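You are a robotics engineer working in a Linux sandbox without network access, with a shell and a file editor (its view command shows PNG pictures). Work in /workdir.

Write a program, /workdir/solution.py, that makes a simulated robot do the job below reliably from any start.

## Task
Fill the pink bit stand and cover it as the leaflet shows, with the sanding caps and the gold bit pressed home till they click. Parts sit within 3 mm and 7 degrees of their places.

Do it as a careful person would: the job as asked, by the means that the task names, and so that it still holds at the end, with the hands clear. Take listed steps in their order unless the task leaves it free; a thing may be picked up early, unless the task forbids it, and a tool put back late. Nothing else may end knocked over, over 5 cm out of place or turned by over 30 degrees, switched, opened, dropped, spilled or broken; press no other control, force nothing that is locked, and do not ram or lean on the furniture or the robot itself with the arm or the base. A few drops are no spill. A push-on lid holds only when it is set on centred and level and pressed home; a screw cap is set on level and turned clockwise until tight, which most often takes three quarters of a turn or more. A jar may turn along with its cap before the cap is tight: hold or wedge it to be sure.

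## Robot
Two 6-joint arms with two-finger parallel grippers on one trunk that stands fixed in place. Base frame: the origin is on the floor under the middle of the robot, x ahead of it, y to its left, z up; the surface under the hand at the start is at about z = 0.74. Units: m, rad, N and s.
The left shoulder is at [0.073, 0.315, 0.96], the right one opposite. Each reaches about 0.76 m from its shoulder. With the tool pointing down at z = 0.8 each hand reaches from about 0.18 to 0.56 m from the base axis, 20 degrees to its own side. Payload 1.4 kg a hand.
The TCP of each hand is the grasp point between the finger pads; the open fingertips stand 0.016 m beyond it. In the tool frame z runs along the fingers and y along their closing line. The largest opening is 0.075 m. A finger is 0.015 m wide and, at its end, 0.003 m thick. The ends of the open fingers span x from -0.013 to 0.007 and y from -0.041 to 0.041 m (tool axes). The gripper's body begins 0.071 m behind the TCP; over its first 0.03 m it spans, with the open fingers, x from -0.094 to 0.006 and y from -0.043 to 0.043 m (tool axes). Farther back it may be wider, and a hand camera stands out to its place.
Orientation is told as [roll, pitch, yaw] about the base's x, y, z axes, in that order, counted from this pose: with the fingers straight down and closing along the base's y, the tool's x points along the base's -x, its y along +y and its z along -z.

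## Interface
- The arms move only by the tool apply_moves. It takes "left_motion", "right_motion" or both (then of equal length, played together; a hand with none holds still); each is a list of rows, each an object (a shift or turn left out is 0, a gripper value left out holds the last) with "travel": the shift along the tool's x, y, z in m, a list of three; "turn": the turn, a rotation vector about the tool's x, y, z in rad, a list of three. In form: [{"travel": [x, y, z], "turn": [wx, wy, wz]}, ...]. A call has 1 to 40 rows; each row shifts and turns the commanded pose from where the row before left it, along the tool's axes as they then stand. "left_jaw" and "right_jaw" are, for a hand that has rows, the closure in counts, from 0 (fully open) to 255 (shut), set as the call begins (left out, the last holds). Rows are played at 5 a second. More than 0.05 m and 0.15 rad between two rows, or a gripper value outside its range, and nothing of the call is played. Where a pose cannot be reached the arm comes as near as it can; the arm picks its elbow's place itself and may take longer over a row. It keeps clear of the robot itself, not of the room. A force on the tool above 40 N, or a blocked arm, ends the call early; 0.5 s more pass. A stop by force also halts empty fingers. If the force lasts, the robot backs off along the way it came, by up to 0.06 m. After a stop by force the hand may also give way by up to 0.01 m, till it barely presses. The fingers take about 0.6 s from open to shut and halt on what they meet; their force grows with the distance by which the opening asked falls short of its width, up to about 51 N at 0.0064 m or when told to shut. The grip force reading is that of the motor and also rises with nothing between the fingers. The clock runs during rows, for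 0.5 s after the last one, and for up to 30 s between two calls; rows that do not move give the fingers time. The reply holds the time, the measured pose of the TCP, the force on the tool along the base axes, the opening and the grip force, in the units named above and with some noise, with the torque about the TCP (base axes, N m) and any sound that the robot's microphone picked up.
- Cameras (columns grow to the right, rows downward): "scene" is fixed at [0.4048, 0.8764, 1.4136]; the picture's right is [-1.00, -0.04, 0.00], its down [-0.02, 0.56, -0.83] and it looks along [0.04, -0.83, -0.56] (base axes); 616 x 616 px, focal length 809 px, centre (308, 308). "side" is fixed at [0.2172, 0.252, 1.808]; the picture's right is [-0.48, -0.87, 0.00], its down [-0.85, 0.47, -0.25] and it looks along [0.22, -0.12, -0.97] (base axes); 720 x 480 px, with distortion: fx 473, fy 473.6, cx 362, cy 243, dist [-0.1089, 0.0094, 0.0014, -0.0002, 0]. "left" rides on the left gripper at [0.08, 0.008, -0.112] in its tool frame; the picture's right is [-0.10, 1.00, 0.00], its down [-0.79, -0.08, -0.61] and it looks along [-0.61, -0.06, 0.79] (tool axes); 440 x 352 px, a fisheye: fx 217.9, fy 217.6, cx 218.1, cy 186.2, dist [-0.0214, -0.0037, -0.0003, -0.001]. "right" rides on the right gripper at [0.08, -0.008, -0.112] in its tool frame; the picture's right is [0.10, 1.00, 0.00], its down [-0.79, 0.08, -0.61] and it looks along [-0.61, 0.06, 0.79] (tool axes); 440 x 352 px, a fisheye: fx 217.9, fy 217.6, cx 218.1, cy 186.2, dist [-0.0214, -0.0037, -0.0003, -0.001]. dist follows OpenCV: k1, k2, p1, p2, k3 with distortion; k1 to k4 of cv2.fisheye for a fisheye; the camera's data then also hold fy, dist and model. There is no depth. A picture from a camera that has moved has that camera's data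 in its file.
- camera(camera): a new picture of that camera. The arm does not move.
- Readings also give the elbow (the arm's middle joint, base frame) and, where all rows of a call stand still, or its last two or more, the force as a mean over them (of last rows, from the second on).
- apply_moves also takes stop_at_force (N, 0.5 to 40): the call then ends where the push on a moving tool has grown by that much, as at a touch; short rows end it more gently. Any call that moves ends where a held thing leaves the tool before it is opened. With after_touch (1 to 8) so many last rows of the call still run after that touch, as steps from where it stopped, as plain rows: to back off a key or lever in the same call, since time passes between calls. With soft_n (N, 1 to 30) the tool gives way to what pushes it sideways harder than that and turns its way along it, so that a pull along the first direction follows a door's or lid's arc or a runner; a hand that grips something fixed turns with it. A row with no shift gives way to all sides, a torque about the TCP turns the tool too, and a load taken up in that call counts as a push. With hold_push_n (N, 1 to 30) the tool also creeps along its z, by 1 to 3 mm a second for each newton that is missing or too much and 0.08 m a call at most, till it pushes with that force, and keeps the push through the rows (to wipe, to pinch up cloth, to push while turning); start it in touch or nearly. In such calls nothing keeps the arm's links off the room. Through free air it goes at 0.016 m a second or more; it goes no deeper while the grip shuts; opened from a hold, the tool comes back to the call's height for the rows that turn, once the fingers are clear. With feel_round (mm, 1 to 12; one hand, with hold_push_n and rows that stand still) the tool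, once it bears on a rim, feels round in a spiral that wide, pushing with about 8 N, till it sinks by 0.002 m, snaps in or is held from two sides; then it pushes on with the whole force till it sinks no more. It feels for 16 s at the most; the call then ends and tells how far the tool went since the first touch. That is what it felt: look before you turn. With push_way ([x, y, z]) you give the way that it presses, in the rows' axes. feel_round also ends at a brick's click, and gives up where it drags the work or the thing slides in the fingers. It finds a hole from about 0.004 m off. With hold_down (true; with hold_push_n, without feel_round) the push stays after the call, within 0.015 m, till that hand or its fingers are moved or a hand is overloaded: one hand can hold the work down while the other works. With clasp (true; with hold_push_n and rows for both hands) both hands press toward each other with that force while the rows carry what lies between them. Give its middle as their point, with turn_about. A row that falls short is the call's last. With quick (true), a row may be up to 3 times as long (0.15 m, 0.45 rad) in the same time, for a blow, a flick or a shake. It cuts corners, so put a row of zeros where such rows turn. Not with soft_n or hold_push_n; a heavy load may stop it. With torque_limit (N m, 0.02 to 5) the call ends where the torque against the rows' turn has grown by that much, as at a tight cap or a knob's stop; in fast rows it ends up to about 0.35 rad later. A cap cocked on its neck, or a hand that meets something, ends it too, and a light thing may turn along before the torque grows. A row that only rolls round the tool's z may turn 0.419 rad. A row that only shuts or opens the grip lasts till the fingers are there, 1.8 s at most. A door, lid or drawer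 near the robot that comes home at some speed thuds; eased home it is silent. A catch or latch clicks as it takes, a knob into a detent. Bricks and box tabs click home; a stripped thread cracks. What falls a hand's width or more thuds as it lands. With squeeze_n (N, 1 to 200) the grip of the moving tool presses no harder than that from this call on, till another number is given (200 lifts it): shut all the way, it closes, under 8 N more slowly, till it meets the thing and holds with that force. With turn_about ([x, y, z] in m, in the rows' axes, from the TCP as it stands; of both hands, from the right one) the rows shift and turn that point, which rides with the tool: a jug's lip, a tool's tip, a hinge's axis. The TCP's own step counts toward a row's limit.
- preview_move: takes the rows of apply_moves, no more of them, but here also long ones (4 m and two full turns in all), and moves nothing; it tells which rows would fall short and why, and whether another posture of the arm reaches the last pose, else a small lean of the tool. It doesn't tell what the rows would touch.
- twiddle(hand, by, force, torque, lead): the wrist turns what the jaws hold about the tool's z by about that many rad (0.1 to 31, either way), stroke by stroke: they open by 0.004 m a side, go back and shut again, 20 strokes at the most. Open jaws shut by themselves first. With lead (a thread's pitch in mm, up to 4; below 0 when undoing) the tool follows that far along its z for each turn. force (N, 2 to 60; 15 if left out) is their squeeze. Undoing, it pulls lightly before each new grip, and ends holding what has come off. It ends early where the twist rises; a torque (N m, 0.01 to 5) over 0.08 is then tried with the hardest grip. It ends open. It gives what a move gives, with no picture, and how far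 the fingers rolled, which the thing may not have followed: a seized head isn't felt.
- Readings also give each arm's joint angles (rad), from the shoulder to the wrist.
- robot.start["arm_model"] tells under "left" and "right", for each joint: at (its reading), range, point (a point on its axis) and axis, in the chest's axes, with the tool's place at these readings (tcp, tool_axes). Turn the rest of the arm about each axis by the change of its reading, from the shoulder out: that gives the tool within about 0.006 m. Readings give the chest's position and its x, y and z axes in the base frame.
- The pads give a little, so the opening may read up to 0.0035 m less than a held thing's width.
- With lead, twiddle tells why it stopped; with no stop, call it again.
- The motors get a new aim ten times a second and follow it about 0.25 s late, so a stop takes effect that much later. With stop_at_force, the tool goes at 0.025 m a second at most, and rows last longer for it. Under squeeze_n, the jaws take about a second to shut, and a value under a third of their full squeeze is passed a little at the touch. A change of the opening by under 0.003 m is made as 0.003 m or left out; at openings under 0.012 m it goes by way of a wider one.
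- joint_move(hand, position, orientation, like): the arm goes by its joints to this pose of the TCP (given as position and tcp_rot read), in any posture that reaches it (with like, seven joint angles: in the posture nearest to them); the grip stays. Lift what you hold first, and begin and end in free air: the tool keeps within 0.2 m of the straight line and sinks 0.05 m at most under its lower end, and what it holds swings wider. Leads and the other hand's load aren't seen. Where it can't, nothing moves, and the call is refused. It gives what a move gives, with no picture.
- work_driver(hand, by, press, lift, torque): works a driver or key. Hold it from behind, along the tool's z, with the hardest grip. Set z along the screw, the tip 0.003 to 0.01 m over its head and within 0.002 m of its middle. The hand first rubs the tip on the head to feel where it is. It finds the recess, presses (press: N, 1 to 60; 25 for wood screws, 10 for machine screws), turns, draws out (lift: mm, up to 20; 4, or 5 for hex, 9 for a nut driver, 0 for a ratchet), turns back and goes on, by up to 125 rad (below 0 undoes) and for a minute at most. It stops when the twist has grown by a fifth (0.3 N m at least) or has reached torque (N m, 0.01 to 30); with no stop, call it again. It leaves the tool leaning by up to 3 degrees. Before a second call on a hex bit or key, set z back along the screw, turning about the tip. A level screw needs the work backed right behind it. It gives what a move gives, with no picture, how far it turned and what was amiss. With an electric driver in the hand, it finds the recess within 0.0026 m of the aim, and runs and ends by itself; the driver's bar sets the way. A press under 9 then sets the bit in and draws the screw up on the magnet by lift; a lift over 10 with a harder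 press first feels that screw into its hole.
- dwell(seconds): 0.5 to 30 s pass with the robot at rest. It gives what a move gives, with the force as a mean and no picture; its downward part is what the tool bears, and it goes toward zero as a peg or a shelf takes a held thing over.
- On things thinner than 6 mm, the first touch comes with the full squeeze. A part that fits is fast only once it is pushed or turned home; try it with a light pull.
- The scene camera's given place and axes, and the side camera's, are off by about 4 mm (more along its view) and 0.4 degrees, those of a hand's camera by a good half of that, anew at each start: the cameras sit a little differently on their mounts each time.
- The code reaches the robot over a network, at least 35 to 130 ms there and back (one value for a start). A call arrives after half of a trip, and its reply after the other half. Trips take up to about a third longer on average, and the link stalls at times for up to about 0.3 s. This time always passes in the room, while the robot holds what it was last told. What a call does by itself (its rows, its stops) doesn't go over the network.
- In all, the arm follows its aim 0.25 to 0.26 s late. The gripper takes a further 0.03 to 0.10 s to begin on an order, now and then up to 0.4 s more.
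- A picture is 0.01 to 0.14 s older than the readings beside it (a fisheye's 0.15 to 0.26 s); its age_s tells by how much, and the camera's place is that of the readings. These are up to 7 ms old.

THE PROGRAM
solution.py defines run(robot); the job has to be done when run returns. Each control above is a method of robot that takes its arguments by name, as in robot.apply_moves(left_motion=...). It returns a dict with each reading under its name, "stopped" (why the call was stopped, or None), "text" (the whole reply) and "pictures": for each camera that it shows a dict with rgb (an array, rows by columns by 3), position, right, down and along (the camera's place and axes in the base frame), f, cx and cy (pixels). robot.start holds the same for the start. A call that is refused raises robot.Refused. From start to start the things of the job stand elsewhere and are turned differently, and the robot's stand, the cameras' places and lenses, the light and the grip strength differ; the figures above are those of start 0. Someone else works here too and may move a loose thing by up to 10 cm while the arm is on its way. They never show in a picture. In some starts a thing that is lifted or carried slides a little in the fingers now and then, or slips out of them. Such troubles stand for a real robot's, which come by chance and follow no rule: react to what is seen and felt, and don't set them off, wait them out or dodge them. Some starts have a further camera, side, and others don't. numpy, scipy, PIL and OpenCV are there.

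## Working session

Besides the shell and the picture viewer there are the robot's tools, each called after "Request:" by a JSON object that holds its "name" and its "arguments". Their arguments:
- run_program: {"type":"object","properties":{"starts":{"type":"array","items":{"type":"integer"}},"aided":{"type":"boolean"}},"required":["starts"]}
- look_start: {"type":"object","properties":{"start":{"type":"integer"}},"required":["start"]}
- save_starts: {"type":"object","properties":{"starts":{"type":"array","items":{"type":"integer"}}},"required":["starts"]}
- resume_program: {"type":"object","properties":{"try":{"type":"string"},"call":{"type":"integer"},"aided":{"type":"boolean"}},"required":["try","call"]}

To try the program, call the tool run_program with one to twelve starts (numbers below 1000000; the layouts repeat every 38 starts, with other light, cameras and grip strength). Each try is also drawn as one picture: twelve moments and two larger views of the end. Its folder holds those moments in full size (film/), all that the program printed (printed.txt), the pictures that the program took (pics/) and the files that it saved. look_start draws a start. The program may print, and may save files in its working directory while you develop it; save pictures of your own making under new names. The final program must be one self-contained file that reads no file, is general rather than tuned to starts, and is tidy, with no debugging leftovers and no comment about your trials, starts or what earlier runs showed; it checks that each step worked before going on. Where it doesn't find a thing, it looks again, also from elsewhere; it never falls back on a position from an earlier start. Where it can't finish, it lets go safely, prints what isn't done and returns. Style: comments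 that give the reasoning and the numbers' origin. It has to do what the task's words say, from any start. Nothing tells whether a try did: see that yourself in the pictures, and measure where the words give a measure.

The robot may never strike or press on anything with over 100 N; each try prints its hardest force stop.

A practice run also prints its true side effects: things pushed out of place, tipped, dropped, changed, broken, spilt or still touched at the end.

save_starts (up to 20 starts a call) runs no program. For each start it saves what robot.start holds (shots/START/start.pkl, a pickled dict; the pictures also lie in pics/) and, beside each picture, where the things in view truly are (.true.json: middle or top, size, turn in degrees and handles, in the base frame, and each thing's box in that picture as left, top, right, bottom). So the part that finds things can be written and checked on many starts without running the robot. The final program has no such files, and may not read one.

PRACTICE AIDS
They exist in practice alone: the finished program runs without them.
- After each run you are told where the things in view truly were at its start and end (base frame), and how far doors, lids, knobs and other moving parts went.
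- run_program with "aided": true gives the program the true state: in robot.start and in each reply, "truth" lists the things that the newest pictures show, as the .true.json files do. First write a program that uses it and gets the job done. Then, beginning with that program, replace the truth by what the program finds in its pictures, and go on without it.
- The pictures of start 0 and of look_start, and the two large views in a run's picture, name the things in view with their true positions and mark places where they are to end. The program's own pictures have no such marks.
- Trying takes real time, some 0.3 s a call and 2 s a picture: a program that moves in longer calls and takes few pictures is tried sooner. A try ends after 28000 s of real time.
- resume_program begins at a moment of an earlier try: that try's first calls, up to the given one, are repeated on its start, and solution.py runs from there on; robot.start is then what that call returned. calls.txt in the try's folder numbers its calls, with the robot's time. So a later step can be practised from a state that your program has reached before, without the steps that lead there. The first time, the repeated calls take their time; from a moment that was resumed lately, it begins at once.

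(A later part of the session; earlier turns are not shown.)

```bash
cd /workdir; cat src/h_plan.py; cat src/i_gauge.py
```

```text
from g_parts import *


# ---------------------------------------------------------------- planning a grasp
# Each way to do a step gets a risk, a rough chance of trouble, and the least risky is taken.
# A bit that lies flat can be carried straight to its hole only if it happens to point the right
# way: the hand has to lean back by 35 degrees to take it and forward by 55 to stand it up. Any other
# is first laid out on the bare end of the table, pointing that way.

SPINS = np.arange(0, 360, 10) * DEG
SLANTS = np.arange(-35, 66, 5) * DEG       # those at which a hand can hold a part upright
THUMB = np.array([0.0018, 0, TIP])         # the middle of the shut fingertips
PINCH = np.array([0, 0, 0.012])            # the point of the tool that has to be exact in a grasp
LET_GO = 6 * MM                            # the jaws open by this much to release a part


class Plan:
    """A hand at a pose, open by so much, round a part of that width whose frame in the tool's is held."""

    def __init__(self, risk=np.inf, hand=None, pose=None, opening=None, held=None, width=None):
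        self.risk, self.hand, self.pose, self.opening, self.held, self.width = risk, hand, pose, opening, held, width
        self.wedged, self.pin = False, None        # for a wedged bit, how the other hand holds the tray


def held_frames(slant, skew, height, x, depth):
    """Frames of a part in the tool's. slant is the angle from the fingers' direction to its foot, toward
    the camera, and skew its angle to the pads; the point at that height of its axis is at (x, 0, depth)."""
    M = spin(1, slant + np.pi) @ spin(0, skew)
    M[..., :3, 3] = np.stack(np.broadcast_arrays(x, 0, depth), -1) - np.asarray(height)[..., None] * M[..., :3, 2]
    return M


def slant_of(held):
    return np.arctan2(-held[..., 0, 2], -held[..., 2, 2])


def nearness(clearance):
    """Risk of passing a thing this closely, when place and motion are each good to a millimetre."""
    return np.where(clearance > 0, 0.25 * np.exp(-np.maximum(clearance, 0) / (1.4 * MM)), 0.25 - clearance / (12 * MM))


def pose_risks(arm, poses, opening, fixed, loose, lifts=(0,)):
    """Risk of having a hand in each pose, and at some heights over it, among things that give way
    and things that do not. What cannot be done at all has a risk over 1, which grows with the fault."""
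    opening = np.broadcast_to(opening, len(poses))
    height = height_of_hand(poses, opening)
    risk = 0.15 * nearness(height) + np.maximum(-height, 0) / (3 * MM) + 8 * np.maximum(poses[:, 2, 2] + 0.42, 0)
    hopeful = risk < 3
    risk[~hopeful] += 2
    at = np.flatnonzero(hopeful)
    raised = np.repeat(poses[None, at], len(lifts), 0)
    raised[..., 2, 3] += np.array(lifts)[:, None]
    free = leeway(arm.angles(raised[::max(len(lifts) - 1, 1)], 1)).min(0)
    risk[at] += 0.04 * np.exp(-np.maximum(free, 0) / 0.15) + 10 * np.clip(0.07 - free, 0, 0.2)
    at, raised = at[free > -0.1], raised[:, free > -0.1]
    hard, soft = (room.clearance(raised.reshape(-1, 4, 4), np.tile(opening[at], len(lifts)), 0.008)
                  .reshape(len(lifts), -1).min(0) for room in (fixed, loose))
    risk[at] += 0.7 * nearness(hard) + np.maximum(-hard, 0) / (4 * MM) + nearness(soft)
    return risk


def way_down(part):
    """Heights over a grasp or a goal at which the hand is checked; from the last it is clear of the part."""
    return np.array([0, 0.15, 0.35, 0.65, 1]) * max(0.034, 0.65 * part.length)


def grip_risks(part, slant, skew, height, x, depth):
    """How surely the pads close on a part: (risk, its frame once they have squared it, its width)."""
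    by_ends = np.abs(skew) > 55 * DEG
    held = held_frames(slant, np.sign(skew) * by_ends * np.pi / 2, height, x, depth)
    inside = within_pad(carry_all(held, part.heights[:, None] * UP))
    # The pads may meet what lies up to 1.5 mm outside them, and can count on what is as far inside.
    radius = np.where(inside > -1.5 * MM, part.radii, 0).max(1)
    inside = np.where(part.radii > radius[:, None] - 0.4 * MM, inside, -0.01)
    length, deepest = np.clip(inside / (1.5 * MM), 0, 1).sum(1), inside.max(1)
    balls = part.balls(np.eye(4))
    fouled = (balls[:, 3] - finger_distance(carry_all(held, balls[:, :3]), 2 * radius[:, None] + MM)).max(1)
    by_sides = 0.2 * np.exp(-length / 3) + np.maximum(fouled, 0) / (4 * MM) + 0.03 * (radius < 2 * MM) + 0.22 * skew ** 2
    ends = within_pad(carry_all(held_frames(slant, skew, height, x, depth), np.outer([0, part.length], UP))).min(1)
    deepest = np.where(by_ends, ends, deepest)
    risk = np.where(by_ends, (0.04 if part.is_cap else 0.14) + 0.3 * (np.abs(skew) - np.pi / 2) ** 2, by_sides)
    risk += 0.35 * np.exp(-np.maximum(deepest, 0) / (1.3 * MM)) + np.maximum(-deepest, 0) / (3 * MM)
    held[by_ends, 1, 3] = -held[by_ends, 1, 2] * part.length / 2
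    return risk, held, np.where(by_ends, part.length, 2 * radius)


def goal_plan(arm, goal, held, width, fixed, loose, lifts):
    """Poses and risks, for every turn about its axis, of bringing a part in some holds to its goal."""
    poses = goal @ spin(2, SPINS) @ inverse_all(held)[..., None, :, :]
    fixed, loose = fixed.near(goal[:3, 3], 0.3), loose.near(goal[:3, 3], 0.3)
    risks = pose_risks(arm, poses.reshape(-1, 4, 4), width + LET_GO, fixed, loose, lifts)
    return poses, risks.reshape(poses.shape[:-2])


def goal_risks(arm, part, goal, fixed, loose):
    """What each slant risks at the goal. The more a hand leans, the more it slips sideways as it pushes."""
    held = held_frames(SLANTS, 0 * SLANTS, part.waist + 0 * SLANTS, 0, 0.011)
    risks = goal_plan(arm, goal, held, 2 * part.radius, fixed, loose, way_down(part)[::4])[1]
    return risks.min(1) + 0.04 * SLANTS ** 2


def laying_rise(slant):
    """The least angle at which a part held at this slant can be let go over the table."""
    middle = np.where(slant > 0, 100 * DEG, -80 * DEG)
    return np.maximum(np.abs(slant - middle) - 45 * DEG, 0)


def breed(risks_of, genes, low, high, scale):
    """The least risky genes within bounds: the best of each round have children that differ from them
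    by less and less."""
    for k, size in enumerate(np.geomspace(1, 0.1, 9)):
        risks = risks_of(genes)
        order = np.argsort(risks)[:max(40 - 6 * k, 5)]
        shape = (170, len(scale))
        changes = size * scale * RANDOM.normal(size=shape) * (RANDOM.random(shape) < 0.6)
        genes = np.r_[genes[order], np.clip(np.resize(genes[order], shape) + changes, low, high)]
    return risks[order[0]], genes[:1]


def hopeful(arm, poses, most=600):
    """Most poses drawn at random are plainly out of the question; these are the numbers of the best."""
    keep = np.flatnonzero((poses[:, 2, 2] < -0.42) & (height_of_hand(poses, 0.02) > -5 * MM))
    return keep[np.argsort(-np.minimum(leeway(arm.angles(poses[keep], 1)), 0.07), kind="stable")[:most]]


def best_grasp(arm, hand, part, onward, fixed, loose, tried, firm):
    """The least risky way for a hand to take a part. onward gives what each slant risks at the goal;
    with None the part is only to be laid down elsewhere. tried are poses that failed. For a firm pull
    the pads have to reach past the head's lower end, as it creeps out of them a little."""
    M = part.frame()
    fixed, loose = fixed.near(part.centre, 0.22), loose.near(part.centre, 0.22)

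    def poses_of(genes):
        return M @ spin(2, genes[:, 5]) @ inverse_all(held_frames(*genes[:, :5].T))

    def risks_of(genes):
        slant, skew, poses = genes[:, 0], genes[:, 1], poses_of(genes)
        risk, held, width = grip_risks(part, *genes[:, :5].T)
        opening = np.minimum(width + genes[:, 6], WIDE_OPEN)
        risk += pose_risks(arm, poses, opening, fixed, loose, way_down(part))
        others = carry_all(inverse_all(poses), loose.balls[:, :3])           # would they be pinched along with it?
        caught = np.minimum(within_pad(others) + loose.balls[:, 3], opening[:, None] / 2 - np.abs(others[..., 1]))
        risk += 0.3 * np.clip(caught.max(1, initial=-1) / (2 * MM) + 0.3, 0, 1)
        if onward is None:
            risk += 0.12 * laying_rise(slant_of(held)) * (np.abs(skew) < 55 * DEG)
        else:                              # its foot has to stand out, and the head must not swing
            risk += np.interp(slant, SLANTS, onward) + (width < 3 * MM)
            risk += 0.1 * np.clip(1 + within_pad(held[:, :3, 3]) / (4 * MM), 0, 3)
        if firm:
            head = carry_all(held, np.outer(part.profile[0, 0] + np.array([1, 8]) * MM, UP))
            risk += 40 * np.maximum(4 * MM - within_pad(head).min(1), 0) + 0.1 * slant ** 2 + np.abs(skew)
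        for pose in tried:
            risk += 0.1 * np.exp(-np.abs(poses - pose)[:, :3].reshape(len(poses), -1).sum(1) / 0.8)
        return risk

    # Genes: slant, skew, height, x, depth, turn about the part's axis, and what the jaws open beyond it.
    low = np.array([-4, -np.pi / 2, 2 * MM, -6 * MM, 3 * MM, -4, 4 * MM])
    high = np.array([4, np.pi / 2, part.length - 2 * MM, 5 * MM, 15.5 * MM, 4, 24 * MM])
    if onward is not None:
        low[:3] = SLANTS[0], 0, max(part.profile[0, 0] + 2 * MM, part.waist - 10 * MM)
        high[:3] = SLANTS[-1], 0, min(high[2], part.waist + 10 * MM)
    genes = RANDOM.uniform(low, high, (5000, 7))
    genes[:, 3:5] = RANDOM.uniform((-1 * MM, 10 * MM), (3 * MM, 14 * MM), (len(genes), 2))
    if onward is None:
        genes[::3, 1] *= 0.2
        genes[1::3, 1:3] = np.c_[np.sign(genes[1::3, 1]) * np.pi / 2, 0 * genes[1::3, 1] + part.length / 2]
    genes = genes[hopeful(arm, poses_of(genes))]
    if not len(genes):
        return Plan()
    risk, best = breed(risks_of, genes, low, high, np.array([0.2, 0.2, 3 * MM, 1.5 * MM, 1.5 * MM, 0.2, 4 * MM]))
    _, held, width = grip_risks(part, *best[:, :5].T)
    return Plan(risk, hand, poses_of(best)[0], min(width[0] + best[0, 6], WIDE_OPEN), held[0], width[0])


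def best_pin(arm, hand, tray, part, fixed, loose):
    """How shut fingertips can hold the tray down and leave the other hand room to pull at a part."""
    base, block = TRAY_BOXES
    bit = carry(inverse(tray), part.centre)[:2]
    puller = np.c_[part.centre - HAND_BALLS[:3, 2:3] * UP, HAND_BALLS[:3, 3]]

    def poses_of(genes):
        x, y, azimuth, tilt, roll = genes.T
        poses = placed(tool_axes(azimuth, tilt) @ spin(2, roll), carry(tray, np.c_[x, y, 0 * x]), THUMB)
        floor = np.where(x > block.low[0] + 10 * MM, TRAY_TOP, base.high[2])          # the block or the ledge
        poses[:, 2, 3] += floor + 4 * MM - (carry_all(poses, SHUT_HAND[:12])[..., 2].min(1) - TABLE)
        return poses

    def risks_of(genes):
        poses, edges = poses_of(genes), np.array([base.low[:2], base.high[:2]])
        # The tray would tip about the edge from which the fingertips have the worst lever against the pull.
        lever = ((genes[:, None, :2] - edges) / (bit - edges)).min((1, 2))
        q = arm.angles(poses, 1)
        crowded = np.maximum(0.012 - ball_gap(arm_balls(arm, q), puller), 0)
        return (pose_risks(arm, poses, 0, fixed, loose, (0, 0.008, 0.02, 0.04)) + 0.6 * (1 - lever) ** 2
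                + 0.05 * genes[:, 3] ** 2 + 12 * crowded + 0.4 * np.maximum(0.3 - leeway(q), 0))

    # Genes: x and y on the tray, azimuth, tilt, and the roll about the fingers.
    ahead = bearing(hand, part.centre)
    low = np.r_[base.low[:2] + 10 * MM, ahead - 1.2, 0, -2]
    high = np.r_[block.high[:2] - 10 * MM, ahead + 1.2, 62 * DEG, 2]
    genes = RANDOM.uniform(low, high, (6000, 5))
    genes = genes[hopeful(arm, poses_of(genes))]
    if not len(genes):
        return Plan()
    risk, best = breed(risks_of, genes, low, high, np.array([8 * MM, 8 * MM, 0.15, 0.08, 0.2]))
    return Plan(risk, hand, poses_of(best)[0], 0)


def lying_frames(part, places, headings, rise):
    """Frames of a part with its middle over the places, rising by an angle, just clear of the table."""
    turns = spin(2, headings) @ spin(1, np.pi / 2 - rise)
    middles = places + UP * (0.8 * MM - (part.skin @ turns[0, 2, :3]).min())
    return placed(np.tile(turns, (len(places), 1, 1)), np.repeat(middles, len(turns), 0), UP * part.middle)


def best_lay(arms, grasp, part, onward, fixed, loose, marks):
    """Where to lay a held part so that a hand can take it leaning back: (plan, the part's frame).
    onward gives, by hand, what that risks at the goal."""
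    side = 1 if grasp.hand == "left" else -1
    places = grid([0.27, 0.31, 0.35], side * np.arange(-0.1, 0.46, 0.05), TABLE).reshape(-1, 3)
    headings = np.arange(0, 360, 20) * DEG
    flat = lying_frames(part, places, headings, 0)
    leaning = flat @ inverse(held_frames(55 * DEG, 0, part.waist, 0, 0.0135))
    later = np.min([risk + pose_risks(arms[hand], leaning, 0.025, fixed, loose) for hand, risk in onward.items()], 0)
    # It should lie well apart from all else, so that it is easy to see and may roll a little.
    beads = carry_all(flat, part.balls(np.eye(4))[:, :3])
    later = np.minimum(later, 1) + 0.3 * np.exp(-np.minimum(fixed.distance(beads), loose.distance(beads)).min(1) / 0.025)
    # But far from the landmarks, a camera's place is known only to some 5 mm.
    later += 0.8 * np.maximum(norm(flat[:, None, :3, 3] - marks).min(1) - 0.25, 0)
    order = np.argsort(later + 0.03 * RANDOM.random(len(later)))[:100]
    best, opening = (Plan(), None), min(grasp.width + LET_GO, WIDE_OPEN)
    for rise in np.array([0, 25, -25, 50, -50]) * DEG:           # let go at an angle, it falls over by itself
        if 0.12 * abs(rise) + later[order].min() < best[0].risk:
            frames = lying_frames(part, places, headings, rise)[order]
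            poses = (frames[:, None] @ spin(2, SPINS) @ inverse(grasp.held)).reshape(-1, 4, 4)
            drop = np.maximum(1.5 * MM - height_of_hand(poses, opening), 0)
            poses[:, 2, 3] += drop
            risks = pose_risks(arms[grasp.hand], poses, opening, fixed, loose) + drop / (80 * MM) + 0.12 * abs(rise)
            risks += np.repeat(later[order], len(SPINS))
            risks += 2 * np.maximum(np.abs(poses[:, 2, 1]) - 0.5, 0)         # it would rest on the lower finger
            i = risks.argmin()
            if risks[i] < best[0].risk:
                best = Plan(risks[i], grasp.hand, poses[i], opening, grasp.held, grasp.width), frames[i // len(SPINS)]
    return best
from h_plan import *


# ---------------------------------------------------------------- a part in the fingers
# The pads centre a part between them, but where it sits along and across them, and at what slant,
# only a look from the side tells. One hand shows it to the other over the bare end of the table.

GAUGE_POINT = np.array([0.29, 0, 0.92])
# The fingers' side view (mm, x and z in the tool's frame), a mean over many such pictures.
STRAIGHT_SIDE = np.array([(6.5, 8), (6.5, -30)]) * MM
FLARE_SIDE = np.array([(-14.0, 6), (-16, 4), (-23, -4), (-30, -12), (-37.6, -20)]) * MM
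PAD_MIDDLE = np.array([0, 0, 0.008])
STEEL = unit([-1, 0, 1])           # metal may be darker or brighter than the wood, but is never as red


def gauge_poses(arms, hand, room):
    """Poses of the hand that shows and the hand that looks, whose camera sights along the closing line.
    Of some places those come first at which it has bare wood behind the part."""
    side = 1 if hand == "left" else -1
    showing = placed(tool_axes(0, 35 * DEG, -side * 50 * DEG), GAUGE_POINT, (0.008, 0, 0.014))
    back = showing[:3, 1] * np.sign(showing[2, 1])
    looking = placed(tool_axes(-side * 30 * DEG, -32 * DEG, side * 35 * DEG), GAUGE_POINT + 0.125 * back,
                     arms[OTHER[hand]].true_mount[:3, 3])
    shifts = grid([0, -0.012], np.arange(-0.12, 0.13, 0.04), 0).reshape(-1, 3)
    sight = GAUGE_POINT + shifts[:, None] - np.arange(0.1, 0.3, 0.02)[:, None] * back
    worth = np.minimum(room.distance(sight).min(1), 0.07) - 0.1 * norm(shifts)
    return [(shifted(showing, shift), shifted(looking, shift)) for shift in shifts[np.argsort(-worth)[:3]]]


def finger_sides(eye, opening):
    """Outline of both fingers from the side: at each height, the outermost of their four edges. The
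    weights see the wood behind them, but hardly the grey ribs on them."""
    edges = []
    for corners, outward in ((STRAIGHT_SIDE, EX), (FLARE_SIDE, -EX)):
        z = np.linspace(corners[0, 1], corners[-1, 1], 21)
        x, y = np.interp(-z, -corners[:, 1], corners[:, 0]), opening / 2 + np.interp(z, FINGER_Z, FINGER_THICK)
        four = np.array([np.stack([x, v + 0 * z, z], 1) for v in (-y, -opening / 2, opening / 2, y)])
        tangent = unit(np.gradient(four[1], axis=0))
        normal = unit(cross(tangent, four[1] - eye))
        normal *= np.sign(normal @ outward)[:, None]
        outermost = np.sum(unit(four - eye) * normal, -1).argmax(0)
        edges.append(Edges(four[outermost, np.arange(len(z))], tangent, normal, unit([-1, 0, 0.6])))
    return Edges(*Edges.join(edges).fields()[:4])


def part_sides(part, eye):
    """Outline of a part (in its own frame, as is the eye) that is seen from the side, against wood."""
    sideways = unit(cross(UP, eye))
    nearward = cross(sideways, UP)
    steel = part.heights < part.profile[0, 0]
    colour = np.array(PALETTE[part.colour], float)
    weight = np.where(steel[:, None], STEEL, tint(colour, WOOD) if part.colour == "gold" else unit(colour - WOOD))
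    slope = np.gradient(part.radii, part.heights)
    even = np.abs(slope) < 0.7
    edges = [Edges(part.heights[:, None] * UP + side * part.radii[:, None] * sideways,
                   unit(UP + side * slope[:, None] * sideways), side * sideways, weight).only(even) for side in (-1, 1)]
    # Of the foot's circle the half shows that lies outermost as the eye sees it.
    c = np.linspace(-0.6, 0.6, 9)[:, None]
    foot = part.radii[0] * (c * sideways - np.sign(eye[2]) * np.sqrt(1 - c * c) * -nearward)
    return Edges.join([Edges(*Edges.join(edges).fields()[:4]), Edges(foot, sideways, -UP, weight[0])])


def side_view(view, tool, opening):
    """The other hand's picture less the fingers, with its pose in their frame; None if they are not found."""
    view = view.seen_from(tool)
    fingers = finger_sides(view.eye, opening)
    shift, _ = best_shift(view, fingers, 36)
    middle = fingers.point.mean(0)
    first = view.rays(view.project(middle) + shift) * norm(middle - view.eye) + view.eye - middle
    spread = np.diag([5 * MM, 3 * MM, 5 * MM, 0.012, 0.03, 0.012]) ** 2
    motion, _, agreeing = register(view, fingers, spread, np.r_[first, 0, 0, 0], 5)
    if agreeing.mean() < 0.55:
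        return None
    view = view.seen_from(motion).without(hand_clouds(np.eye(4), opening)[:4], 2)
    view.shared = {}
    return view


def rounding(view, cap, held):
    """By how much the corners of the end that is taken for a cap's foot are cut off: under 1 mm of
    blur at the square open end, over 1.6 mm at the closed one."""
    local = view.seen_from(held)
    cells = grid(np.arange(-2.5 * MM, 4 * MM, 0.1 * MM), np.linspace(-1, 1, 161) * (cap.radius + 2 * MM), 0)
    uv = local.project(cells[..., :1] * UP + cells[..., 1:2] * unit(cross(UP, local.eye)))
    green = local.read(uv, how=cv2.INTER_CUBIC)[..., 1]
    inside = (green <= (np.median(green[0]) + np.median(green[33:48, 50:-50])) / 2) & local.shows(uv)
    inside = np.r_[cells[inside] @ np.array([1, 1j, 0]), 4 * MM]
    # How far it reaches to one side, a corner, the end, a corner and the other side, for some slants.
    reach = (inside[:, None, None] / np.exp(1j * DEG * (np.arange(-12, 13)[:, None] + np.arange(90, 271, 45)))).real
    return np.min(reach.max(0) @ np.array([0.354, -0.5, 0.707, -0.5, 0.354]))


def swung(held, swing):
    """A part's frame after it has swung about the middle of the grip."""
    return frame(rot(EY * swing), PAD_MIDDLE) @ frame(None, -PAD_MIDDLE) @ held


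def seek_bit(view, bit, expected):
    """Where a held bit has most of its edges on real ones. It may have been taken the other way round."""
    tries = []
    for start, doubt in ((expected, 0), (expected @ bit.flip, 20)):
        for swing in np.arange(-42, 43, 3) * DEG:
            M = swung(start, swing)
            local = view.seen_from(M)
            shift, votes = best_shift(local, part_sides(bit, local.eye), 14)
            ray = view.rays(view.project(M[:3, 3]) + shift)
            tries.append((votes - 6 * abs(swing) - doubt, frame(M[:3, :3], view.eye - ray * view.eye[1] / ray[1])))
    return max(tries, key=lambda t: t[0])[1]


def seek_cap(view, cap, expected):
    """Only some millimetres of a cap's edges stand out of the fingers, so it is sought by its area: it
    has to cover what is of its colour and nothing else. Of like places the nearest counts."""
    steps = np.arange(-75, 76) * 0.4 * MM
    cells = grid(steps, steps, 0)[..., [0, 2, 1]] + PINCH
    uv = view.project(cells)
    own = colour_chances(view.read(uv), dict(tray=1, stand=1, wall=0))[..., COLOURS.index("cap")]
    evidence, shifts, tries = np.float32((2 * own - 0.8) * view.shows(uv)), (cells - PINCH)[55:-55, 55:-55], []
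    for swing in np.arange(-96, 97, 4) * DEG:
        x, _, z = np.moveaxis(carry(inverse(swung(expected, swing)), cells[20:-20, 20:-20]), -1, 0)
        inside = np.float32(np.abs(x) < np.interp(z, *cap.profile.T, left=0, right=0))
        votes = cv2.matchTemplate(evidence, inside, cv2.TM_CCORR) - (norm(shifts) / (2 * MM)) ** 2 - 14 * abs(swing)
        tries.append((votes.max(), shifted(swung(expected, swing), shifts.reshape(-1, 3)[votes.argmax()])))
    return max(tries, key=lambda t: t[0])[1]


def gauge(view, part, expected):
    """How much of a held part's outline is found in a side view, and its frame in the tool's frame."""
    M = (seek_cap if part.is_cap else seek_bit)(view, part, expected)
    local = view.seen_from(M)
    edges = part_sides(part, local.eye)
    in_plane = np.kron(np.eye(2), M[:3, :3].T) * [1.5 * MM, 1e-5, 1.5 * MM, 1e-4, 0.06, 1e-4]
    motion, _, agreeing = register(local, edges, in_plane @ in_plane.T, reach=5)
    seen, M = local.shows(local.project(carry(motion, edges.point))).sum(), M @ motion
    ROUND.append(rounding(view, part, M) if part.is_cap else 0)
    return agreeing.sum() / (seen + 3), M @ part.flip if part.is_cap and rounding(view, part, M) > 1.3 * MM else M
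ROUND=[]
```

```bash
cd /workdir; cat src/g_parts.py | sed -n 1,200p; cat devkit.py; cat brief.sh; cat ed.py; cat build.py
```

```text
from f_rig import *


# ---------------------------------------------------------------- colours
# Medians from balanced pictures. The first six are what the parts are seen against.

PALETTE = {"wood": (161, 131, 99), "shaded wood": (84, 65, 46), "tray": (72, 77, 80), "shaded tray": (38, 40, 40),
           "stand": (118, 85, 90), "shaded stand": (112, 68, 76), "orange": (171, 82, 29), "blue": (34, 61, 121),
           "green": (44, 103, 53), "yellow": (165, 136, 40), "pink": (158, 89, 109), "white": (171, 160, 154),
           "purple": (63, 40, 78), "red": (124, 38, 36), "cap": (97, 62, 47), "mandrel": (34, 31, 33),
           "gold": (89, 63, 24)}
COLOURS = list(PALETTE)
BACKGROUNDS = 6


def hue_and_light(rgb):
    """Two log ratios, which shading leaves alone, and the log brightness. The 8 tames dark noise."""
    r, g, b = np.moveaxis(np.log(np.asarray(rgb, np.float32) + 8), -1, 0)
    return r - g + 1j * (b - g), np.log(np.mean(rgb, -1, dtype=np.float32) + 8)


def colour_chances(rgb, behind):
    """For each pixel the chance of each colour of the palette; the rest is for none of them. The
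    tray's and the stand's colours count only where behind says that these may show, and shade is
    far likelier on a wall."""
    hue, light = (a[..., None] for a in hue_and_light(rgb))
    centre, level = hue_and_light(list(PALETTE.values()))
    off = (hue - centre) * np.conj(centre) / np.abs(centre)
    # Noise is some 2 grey levels; gloss and blur mostly make a colour paler, not different.
    sideways = 0.025 + 2 * np.exp(-light) + 0.05 * np.abs(centre)
    paler = sideways + 0.12 * np.abs(centre)
    misfit = (off.real / paler) ** 2 + (off.imag / sideways) ** 2 + ((light - level) / 0.42) ** 2
    likely = (1 + misfit / 8) ** -6 / (sideways * paler)
    for colour in ("tray", "stand"):
        likely[..., COLOURS.index(colour)] *= behind[colour]
        likely[..., COLOURS.index("shaded " + colour)] *= behind[colour] * (1 + 5 * behind["wall"])
    return likely / (likely.sum(-1, keepdims=True) + 0.5)


# ---------------------------------------------------------------- the small parts

SHANK, SHANK_RADIUS = 25 * MM, 1.2 * MM
OUTLINE_POINTS, OUTLINE_STEPS = 24, 46


def outlines(profile):
    """A head's silhouette at each angle between its axis and the sight line, as complex numbers (real
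    part toward the top): evenly spaced points and their outward normals."""
    table = []
    for slant in np.linspace(0, np.pi / 2, OUTLINE_STEPS):
        ring = circle(32)[:, :2] * (np.cos(slant), 1)
        points = np.concatenate([ring * r + (z * np.sin(slant), 0) for z, r in profile])
        hull = cv2.convexHull(points.astype(np.float32))[:, 0] @ np.array([1, 1j])
        hull = np.r_[hull, hull[:1]]
        way = np.r_[0, np.cumsum(np.abs(np.diff(hull)))]
        at = np.arange(OUTLINE_POINTS) * way[-1] / OUTLINE_POINTS
        before, here, after = (np.interp((at + d) % way[-1], way, hull) for d in (-0.7 * MM, 0, 0.7 * MM))
        table.append((here, -1j * (after - before) / np.abs(after - before)))
    return np.array(table, np.complex64)


class Part:
    """A bit, a cap or the handpiece. Its place is that of its head's middle, and its axis runs from foot
    to top. The profile has rows of height over the foot and radius; below it a bit has its shank."""

    def __init__(self, name, profile, waist=None):
        self.name, self.colour = name, name.split()[-1]
        self.profile = np.array(profile) * MM
        self.is_cap, self.is_bit = self.colour == "cap", bool(self.profile[0, 0])
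        self.length, self.radius = self.profile.max(0)
        self.middle = (self.profile[0, 0] + self.length) / 2
        self.waist = waist or self.profile[:2, 0].mean() + 3 * MM * self.is_cap      # where it is best held
        self.flip = frame(rot(EY * np.pi), UP * 2 * self.middle)                     # the head end for end
        self.outlines = outlines(self.profile - (self.middle, 0))
        # Balls along the axis that fill it: offsets from the middle, and radii.
        z = np.linspace(self.profile[0, 0] + 0.6 * self.radius, self.length - 0.7 * self.radius,
                        4 if self.length < 0.06 else 12)
        shank = [(s, SHANK_RADIUS) for s in np.arange(SHANK_RADIUS, SHANK, 4 * MM) if self.is_bit]
        self.beads = np.r_[np.c_[z, np.interp(z, *self.profile.T)], np.reshape(shank, (-1, 2))] - (self.middle, 0)
        # Points on it with which it may rest on something, from the middle.
        rings = [np.c_[r * np.array([(1, 0), (0, 1), (-1, 0), (0, -1)]), [z] * 4] for z, r in self.profile]
        self.skin = np.concatenate(rings + [[(0, 0, z)] for z, _ in shank]) - UP * self.middle
        # Its radius at every millimetre of its height, for the pads. A mandrel has a steel collar.
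        self.heights = np.arange(0.5 * MM, self.length, MM)
        self.radii = np.interp(self.heights, *self.profile.T, left=SHANK_RADIUS)
        self.collar = (self.radius + 1.2 * MM) * (self.colour == "mandrel")
        if self.collar:
            self.radii[(self.heights > SHANK) & (self.heights < self.profile[0, 0])] = self.collar
        self.centre = self.axis = None                 # None while it is held or lost
        self.last = None                               # where to begin looking for it then
        self.gauged = False                            # whether its top was told from its foot in a hand

    def point(self, height):
        return self.centre + (height - self.middle) * self.axis

    def frame(self):
        """A frame at its foot, with z along it and y level."""
        level = unit(cross(UP, self.axis) + 1e-9 * EY)
        return frame(np.stack([cross(level, self.axis), level, self.axis], 1), self.point(0))

    def put(self, M):
        self.centre, self.axis = carry(M, UP * self.middle), M[:3, 2]

    def lose(self, near):
        self.last, self.centre, self.axis = near, None, None

    def take_fit(self, centre, axis, boxes):
        """From afar the ends of a cap look much alike, so what a close look told of them is kept. A small
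        error in height is taken out: a part stands or lies on the table, a box or a hole's floor."""
        if self.is_cap and self.gauged and self.axis is not None and axis @ self.axis < -0.7:
            axis = -axis
        self.centre, self.axis = centre, UP if axis[2] > np.cos(14 * DEG) else axis
        skin = carry(self.frame(), self.skin + UP * self.middle)
        floor = np.full(len(skin), TABLE)
        for box in boxes:
            top = box.corners()[:, 2].max()
            over = box.distance(skin * (1, 1, 0) + UP * (top - 3 * MM)) < -1.5 * MM
            floor[over] = np.maximum(floor[over], top - HOLE_DEPTH * (skin[over, 2].min(initial=1) < top - 7 * MM))
        gap = (skin[:, 2] - floor).min()
        if abs(gap) < 2.5 * MM:
            self.centre = self.centre - gap * UP

    def balls(self, M=None):
        M = self.frame() if M is None else M
        return np.c_[carry(M, (self.beads[:, :1] + self.middle) * UP), self.beads[:, 1]]


def make_parts():
    """Profiles in mm, measured from close pictures. The order is the leaflet's."""
    drum = [(25, 6), (42, 6)]
    bullet = [(25, 6), (34, 6), (40, 4.7), (44, 2.9), (47, 0.8)]
    dome = [(25, 6), (37, 6), (40.3, 4.6), (42, 2)]
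    profiles = {"orange": drum, "blue": bullet, "green": dome, "yellow": drum, "pink": bullet, "white": dome,
                "small mandrel": [(27.5, 3.3), (36, 3.3), (39, 1.8)],
                "medium mandrel": [(27.5, 4.7), (39.5, 4.7), (43, 2.6)],
                "large mandrel": [(27.5, 6.2), (44, 6.2), (48, 3.5)],
                "small cap": [(0, 4.8), (13, 4.8), (14.6, 3.3)],
                "medium cap": [(0, 6.3), (16.7, 6.3), (19, 4.2)],
                "large cap": [(0, 7.8), (21, 7.8), (24, 5.3)],
                "purple": [(29, 6), (43, 6)],
                "red": [(24.5, 6.5), (34.5, 6.5), (38.7, 5.2), (41, 2.5)],
                "gold": [(25, 3.3), (38, 3.3), (40, 2)]}
    parts = {name: Part(name, profile) for name, profile in profiles.items()}
    return dict(parts, handpiece=Part("handpiece", [(0, 9.7), (76, 9.7), (92, 6), (93, 5), (106, 5)], 68 * MM))


def backdrop(boxes, eye, points):
    """For an image of points: how far along the sight lines the nearest box is met (1 = at the
    point), and where the tray, the stand and an upright wall of theirs may show."""
    depth = np.full(points.shape[:2], 9, np.float32)
    behind = {colour: np.zeros(depth.shape, np.uint8) for colour in ("tray", "stand")}
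    wall = np.zeros(depth.shape, np.uint8)
    for box in boxes:
        entry = box.entry(eye, points)
        nearer = entry < depth
        depth[nearer] = entry[nearer]
        wall[nearer] = box.local(eye + depth[nearer, None] * (points[nearer] - eye))[:, 2] < box.high[2] - 0.2 * MM
        if box.colour:
            behind[box.colour] |= cv2.dilate(np.uint8(entry < np.inf), np.ones((7, 7), np.uint8))
    behind["wall"] = cv2.dilate(wall, np.ones((3, 3), np.uint8))
    return depth, behind


def colour_peaks(views, boxes, colour, low, high, count):
    """The places between two corners at which the views agree on a small patch of a colour."""
    step = 2.5 * MM
    cells = np.stack(np.meshgrid(*(np.arange(a, b, step, np.float32) for a, b in zip(low, high)), indexing="ij"), -1)
    votes, weight = np.zeros((2,) + cells.shape[:3], np.float32)
    for view in views:
        if "colours" not in view.shared:
            pixels = view.eye + view.rays(np.stack(np.indices(view.free.shape)[::-1], -1))
            depth, behind = backdrop(boxes, view.eye, pixels)
            chances = colour_chances(cv2.GaussianBlur(view.rgb, (0, 0), 0.7), behind)
            seen = np.where(chances.max(-1) > 0.4, chances.argmax(-1), -1)
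            view.shared["colours"] = np.dstack([seen, depth]).astype(np.float32)
        if view.shared.get("region") != (*low, *high):
            uv, distance = view.project(cells), norm(cells - view.eye)
            seen, depth = np.moveaxis(view.read(uv, view.shared["colours"], cv2.INTER_NEAREST), -1, 0)
            w = (distance < depth) * view.shows(uv) * np.minimum(0.2 / distance, 1.2) ** 2
            view.shared.update(region=(*low, *high), cells=(seen.astype(np.int8), w.astype(np.float32)))
        seen, w = view.shared["cells"]
        weight += w
        votes += w * (seen == COLOURS.index(colour))
    share = votes / (weight + 0.5)
    # A head stands out from what is round it; a wall of the same colour does not.
    score = ndimage.gaussian_filter(share, 0.9) - ndimage.gaussian_filter(share, (4, 4, 0))
    top = np.argwhere((score == ndimage.maximum_filter(score, 7)) & (score > 0.1))
    top = top[np.argsort(-score[tuple(top.T)])][:count]
    return [(score[tuple(i)], cells[tuple(i)].astype(float)) for i in top]


class Patches:
    """What some views show round one point, each redrawn as by a plain camera that looks straight at
    it. Places in a patch are complex numbers."""
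    HALF, PITCH = 64, 0.7 * MM

    def __init__(self, views, point, colour, boxes, balls, most=6):
        steps = np.arange(-self.HALF, self.HALF + 1) * self.PITCH
        near = slice(self.HALF - 14, self.HALF + 15)
        self.boxes = [box for box in boxes if box.distance(point) < 0.08]
"""dev only: logging object DEV, given the solution's globals"""
import os,pickle,time,copy,traceback,numpy as np,cv2
np.set_printoptions(precision=1,suppress=True,linewidth=200)
def key(n): return n.replace(' polisher','').replace(' brush bit','').replace(' felt bit','').replace('sanding ','').replace('drill ','').replace('clear dust ','').replace('bit ','')
class Spy:
    def __init__(s,robot,D): s.r=robot; s.D=D; s.Refused=robot.Refused; s.start=robot.start; s.n=0; s.note(robot.start)
    def note(s,r):
        if r.get('time_s',0)>s.D.cap: s.D.log('!!!!! SETBACK DEV CAP'); raise SystemExit
        for t in r.get('truth',[]): s.D.T[key(t['name'])]=t; s.D.Tn[key(t['name'])]=s.n
        odd=[l for l in r.get('text','').splitlines() if l.startswith(('heard','stopped'))]
        if 'out of reach' in r.get('text',''): s.D.log('   <<<',[l[:400] for l in r['text'].splitlines() if 'reach' in l])
        if odd or r.get('stopped'): s.D.log('   <<',s.n,odd,r.get('stopped'))
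        return r
    def camera(s,camera): s.n+=1; return s.note(s.r.camera(camera=camera))
    def apply_moves(s,**k): s.n+=1; return s.note(s.r.apply_moves(**k))
    def dwell(s,**k): s.n+=1; return s.note(s.r.dwell(**k))
class Dev:
    def __init__(s,G):
        s.cap=4200; s.G=G; s.f=open('log.txt','a'); s.T={}; s.Tn={}; s.k=0; s.X=None; s.job=None; os.makedirs('views',exist_ok=True)
        s.start=int(os.getcwd().split('start')[-1]) if 'start' in os.getcwd() else -1
    def wrap(s,robot): s.spy=Spy(robot,s); s.T0=dict(s.T); return s.spy
    def log(s,*a):
        a=[round(float(x),2) if isinstance(x,(float,np.floating)) else x for x in a]
        print(*a,file=s.f,flush=True)
    def save(s,v,tag,**extra):
        rig=s.job.rig; d=dict(v.__dict__); d.pop('rgb'); d['shared']={}; d['raw']=cv2.imencode('.png',v.raw)[1]; d['free']=cv2.imencode('.png',v.free)[1]
        d.update(gain=rig.gain[v.camera].copy(),poses={h:rig.pose(h) for h in rig.q},openings={h:rig.opening(h) for h in rig.q},bodies={n:rig.tracker.body(n) for n in rig.tracker.anchor},
                 tag=tag,truth=dict(s.T),X=s.world(),call=s.spy.n,parts={n:(p.centre,p.axis) for n,p in s.job.parts.items()},**extra)
        s.k+=1; pickle.dump(d,open(f'views/{s.k:03d}.pkl','wb')); s.log(f'  [v{s.k} {tag} {v.camera[0]} {"".join(m[0] for m in v.marks)} call {s.spy.n}]')
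    def view(s,v,scene): s.save(v,'look')
    def snap(s,hand,tag,scene): s.save(s.job.rig.picture(hand),tag)
    def world(s):
        G=s.G; T=s.job.tracker
        if 'stand' in s.T and 'stand' in T.anchor and (s.X is None or s.k<16):
            st=s.T['stand']; S=T.body('stand')
            c=[G['flat_frame'](*st['centre'][:2],st['yaw']*G['DEG']+k*np.pi)@G['frame'](None,(-0.0243,0,0)) for k in (0,1)]
            St=min(c,key=lambda M:G['gap'](M,S)[1]); s.X=G['flat_frame'](S[0,3],S[1,3],np.arctan2(S[1,0],S[0,0]))@G['inverse'](St)
        return s.X
    def true(s,name):
        if name not in s.T or s.world() is None: return None
        t=s.T[name]; y=np.radians(t['yaw']+90); tl=np.radians(t['tilt'])
        return s.G['carry'](s.X,t['centre']),s.X[:3,:3]@np.array([np.cos(y)*np.sin(tl),np.sin(y)*np.sin(tl),np.cos(tl)]),t
    def fit(s,part,fit,scene):
        t=s.true(part.name); e=''
        if t: e=f'err {(part.point(part.length/2)-t[0])*1000} tilt {t[2]["tilt"]}'
        s.log('  fit',part.name,f'm{fit.merit:.2f}',(part.centre*1000).round().astype(int).tolist(),part.axis.round(2).tolist(),e)
    def plan(s,tag,part,p):
        if p.pose is None: return s.log(tag,part.name,'none')
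        s.log(tag,part.name,p.hand,f'risk {p.risk:.2f} slant {s.G["slant_of"](p.held)*57.3:.0f} w {p.width*1000:.1f} open {p.opening*1000:.0f} z',p.pose[:3,2].round(2).tolist(),'foot',p.held[:3,3]*1000,'h',s.G['height_of_hand'](p.pose[None],p.opening)*1000)
    def gauge(s,view,fits,grip,width):
        if view is None: return s.log('  gauge: no fingers')
        s.save(view,'gauge',expected=grip.held,width=width,fits=[(a,M,p.name) for a,M,p in fits])
        for a,M,p in fits: s.log('  gauge',p.name,round(a,2),'foot shift',(M[:3,3]-grip.held[:3,3])*1000,'swing',round((s.G['slant_of'](M)-s.G['slant_of'](grip.held))*57.3))
    def truth(s,part,job,foot): return ''
    def cover(s,tag,job):
        t=s.true('cover'); C=job.tracker.body('cover'); e=''
        if t: e=f'err {(s.G["carry"](C,(0,0,0.0375))-t[0])*1000} yaw {(np.degrees(np.arctan2(C[1,0],C[0,0])-np.arctan2(s.X[1,0],s.X[0,0]))-t[2]["yaw"]+90)%180-90:.1f} tilt {np.degrees(s.G["angle"](C[:3,2],(0,0,1))):.1f}/{t[2]["tilt"]}'
        s.log('  cover',tag,(C[:3,3]*1000).round(1).tolist(),e)
    def draw(s,job,ahead,drawn,tray):
        rig=job.rig; h=job.grip.hand; t=s.T.get(job.part.name,{}); G=s.G
        s.log('draw t',round(rig.reply['time_s']),'ahead',round(ahead*1000,1),'drawn',round(drawn*1000,1),'F',rig.reply[h+'_contact_force'],'pin',rig.push(G['OTHER'][h]),'op',rig.opening(h)*1000,'tilt',np.degrees(G['angle'](tray[:3,2],(0,0,1))),'true',t.get('centre'),t.get('tilt'),'ref',s.T.get('small mandrel',{}).get('centre'))
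    def aim(s,rig,hand):
        d,a=s.G['gap'](rig.aim[hand],rig.arms[hand].read_pose(rig.q[hand]))
        if d>0.02 or a>0.09: s.log('  aim off',hand,round(d*1000),round(a*57.3,1))
#!/bin/bash
# brief.sh RUN : one line per attempt
awk '/^=====/{if(l)print l; l=$0; sub(/===== /,"",l); next} /^take/{l=l" | take "$2" "($3~/left|right/?substr($3,1,1)" r"$5" s"$7:substr($4,1,1)" r"$6" s"$8)} /^lay/{l=l" lay"} /^pin/{l=l" pin"$2} /^draw/{n++; d=$7} /^  gauge|^!!!!!|^lay/{if(n)l=l" draw"n":"d; n=0} /^poke/{l=l" p"} /^again/{l=l" AGAIN"} /^seat/{l=l" seat"} /snap|click/{l=l" CLICK"} /left the tool/{if($0~/<</)l=l" SLIP"} /^!!!!!/{s=$0; sub(/!!!!! SETBACK (the )?/,"",s); l=l" !"substr(s,1,44)} END{print l}' /workdir/runs/$1/log.txt
def sub(f,a,b):
    t=open('/workdir/src/'+f).read(); assert t.count(a)==1,(f,t.count(a),a); open('/workdir/src/'+f,'w').write(t.replace(a,b))
def between(f,a,b,new):
    t=open('/workdir/src/'+f).read(); i=t.index(a); j=t.index(b,i) if b else len(t); open('/workdir/src/'+f,'w').write(t[:i]+new+t[j:])
import sys,glob,re
mode=sys.argv[1]; text=''
for f in sorted(glob.glob('/workdir/src/[a-z]_*.py')):
    t=open(f).read(); t=re.sub(r'^from [a-z]_\w+ import \*\n','',t,flags=re.M); text+=t
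text=re.sub(r'\n{4,}','\n\n\n',text)
if mode=='final':
    text=''.join(l for l in text.splitlines(True) if '#DEV' not in l); assert 'DEV' not in text
else:
    text+='''

import sys; sys.path.insert(0,'/workdir')
import devkit,traceback,time
DEV=devkit.Dev(globals())
_run=run
def run(robot):
    t0=time.process_time()
    try: _run(DEV.wrap(robot))
    except SystemExit: pass
    except Exception: DEV.log(traceback.format_exc()); print(traceback.format_exc()[-200:])
    print('t',round(DEV.job.rig.reply['time_s']),'cpu',round(time.process_time()-t0),'calls',DEV.spy.n,'views',DEV.k)
'''+''.join(a+'\n' for a in sys.argv[2:])
open('/workdir/solution.py','w').write(text); compile(text,'s','exec'); print(len(text.splitlines()),'lines')
```

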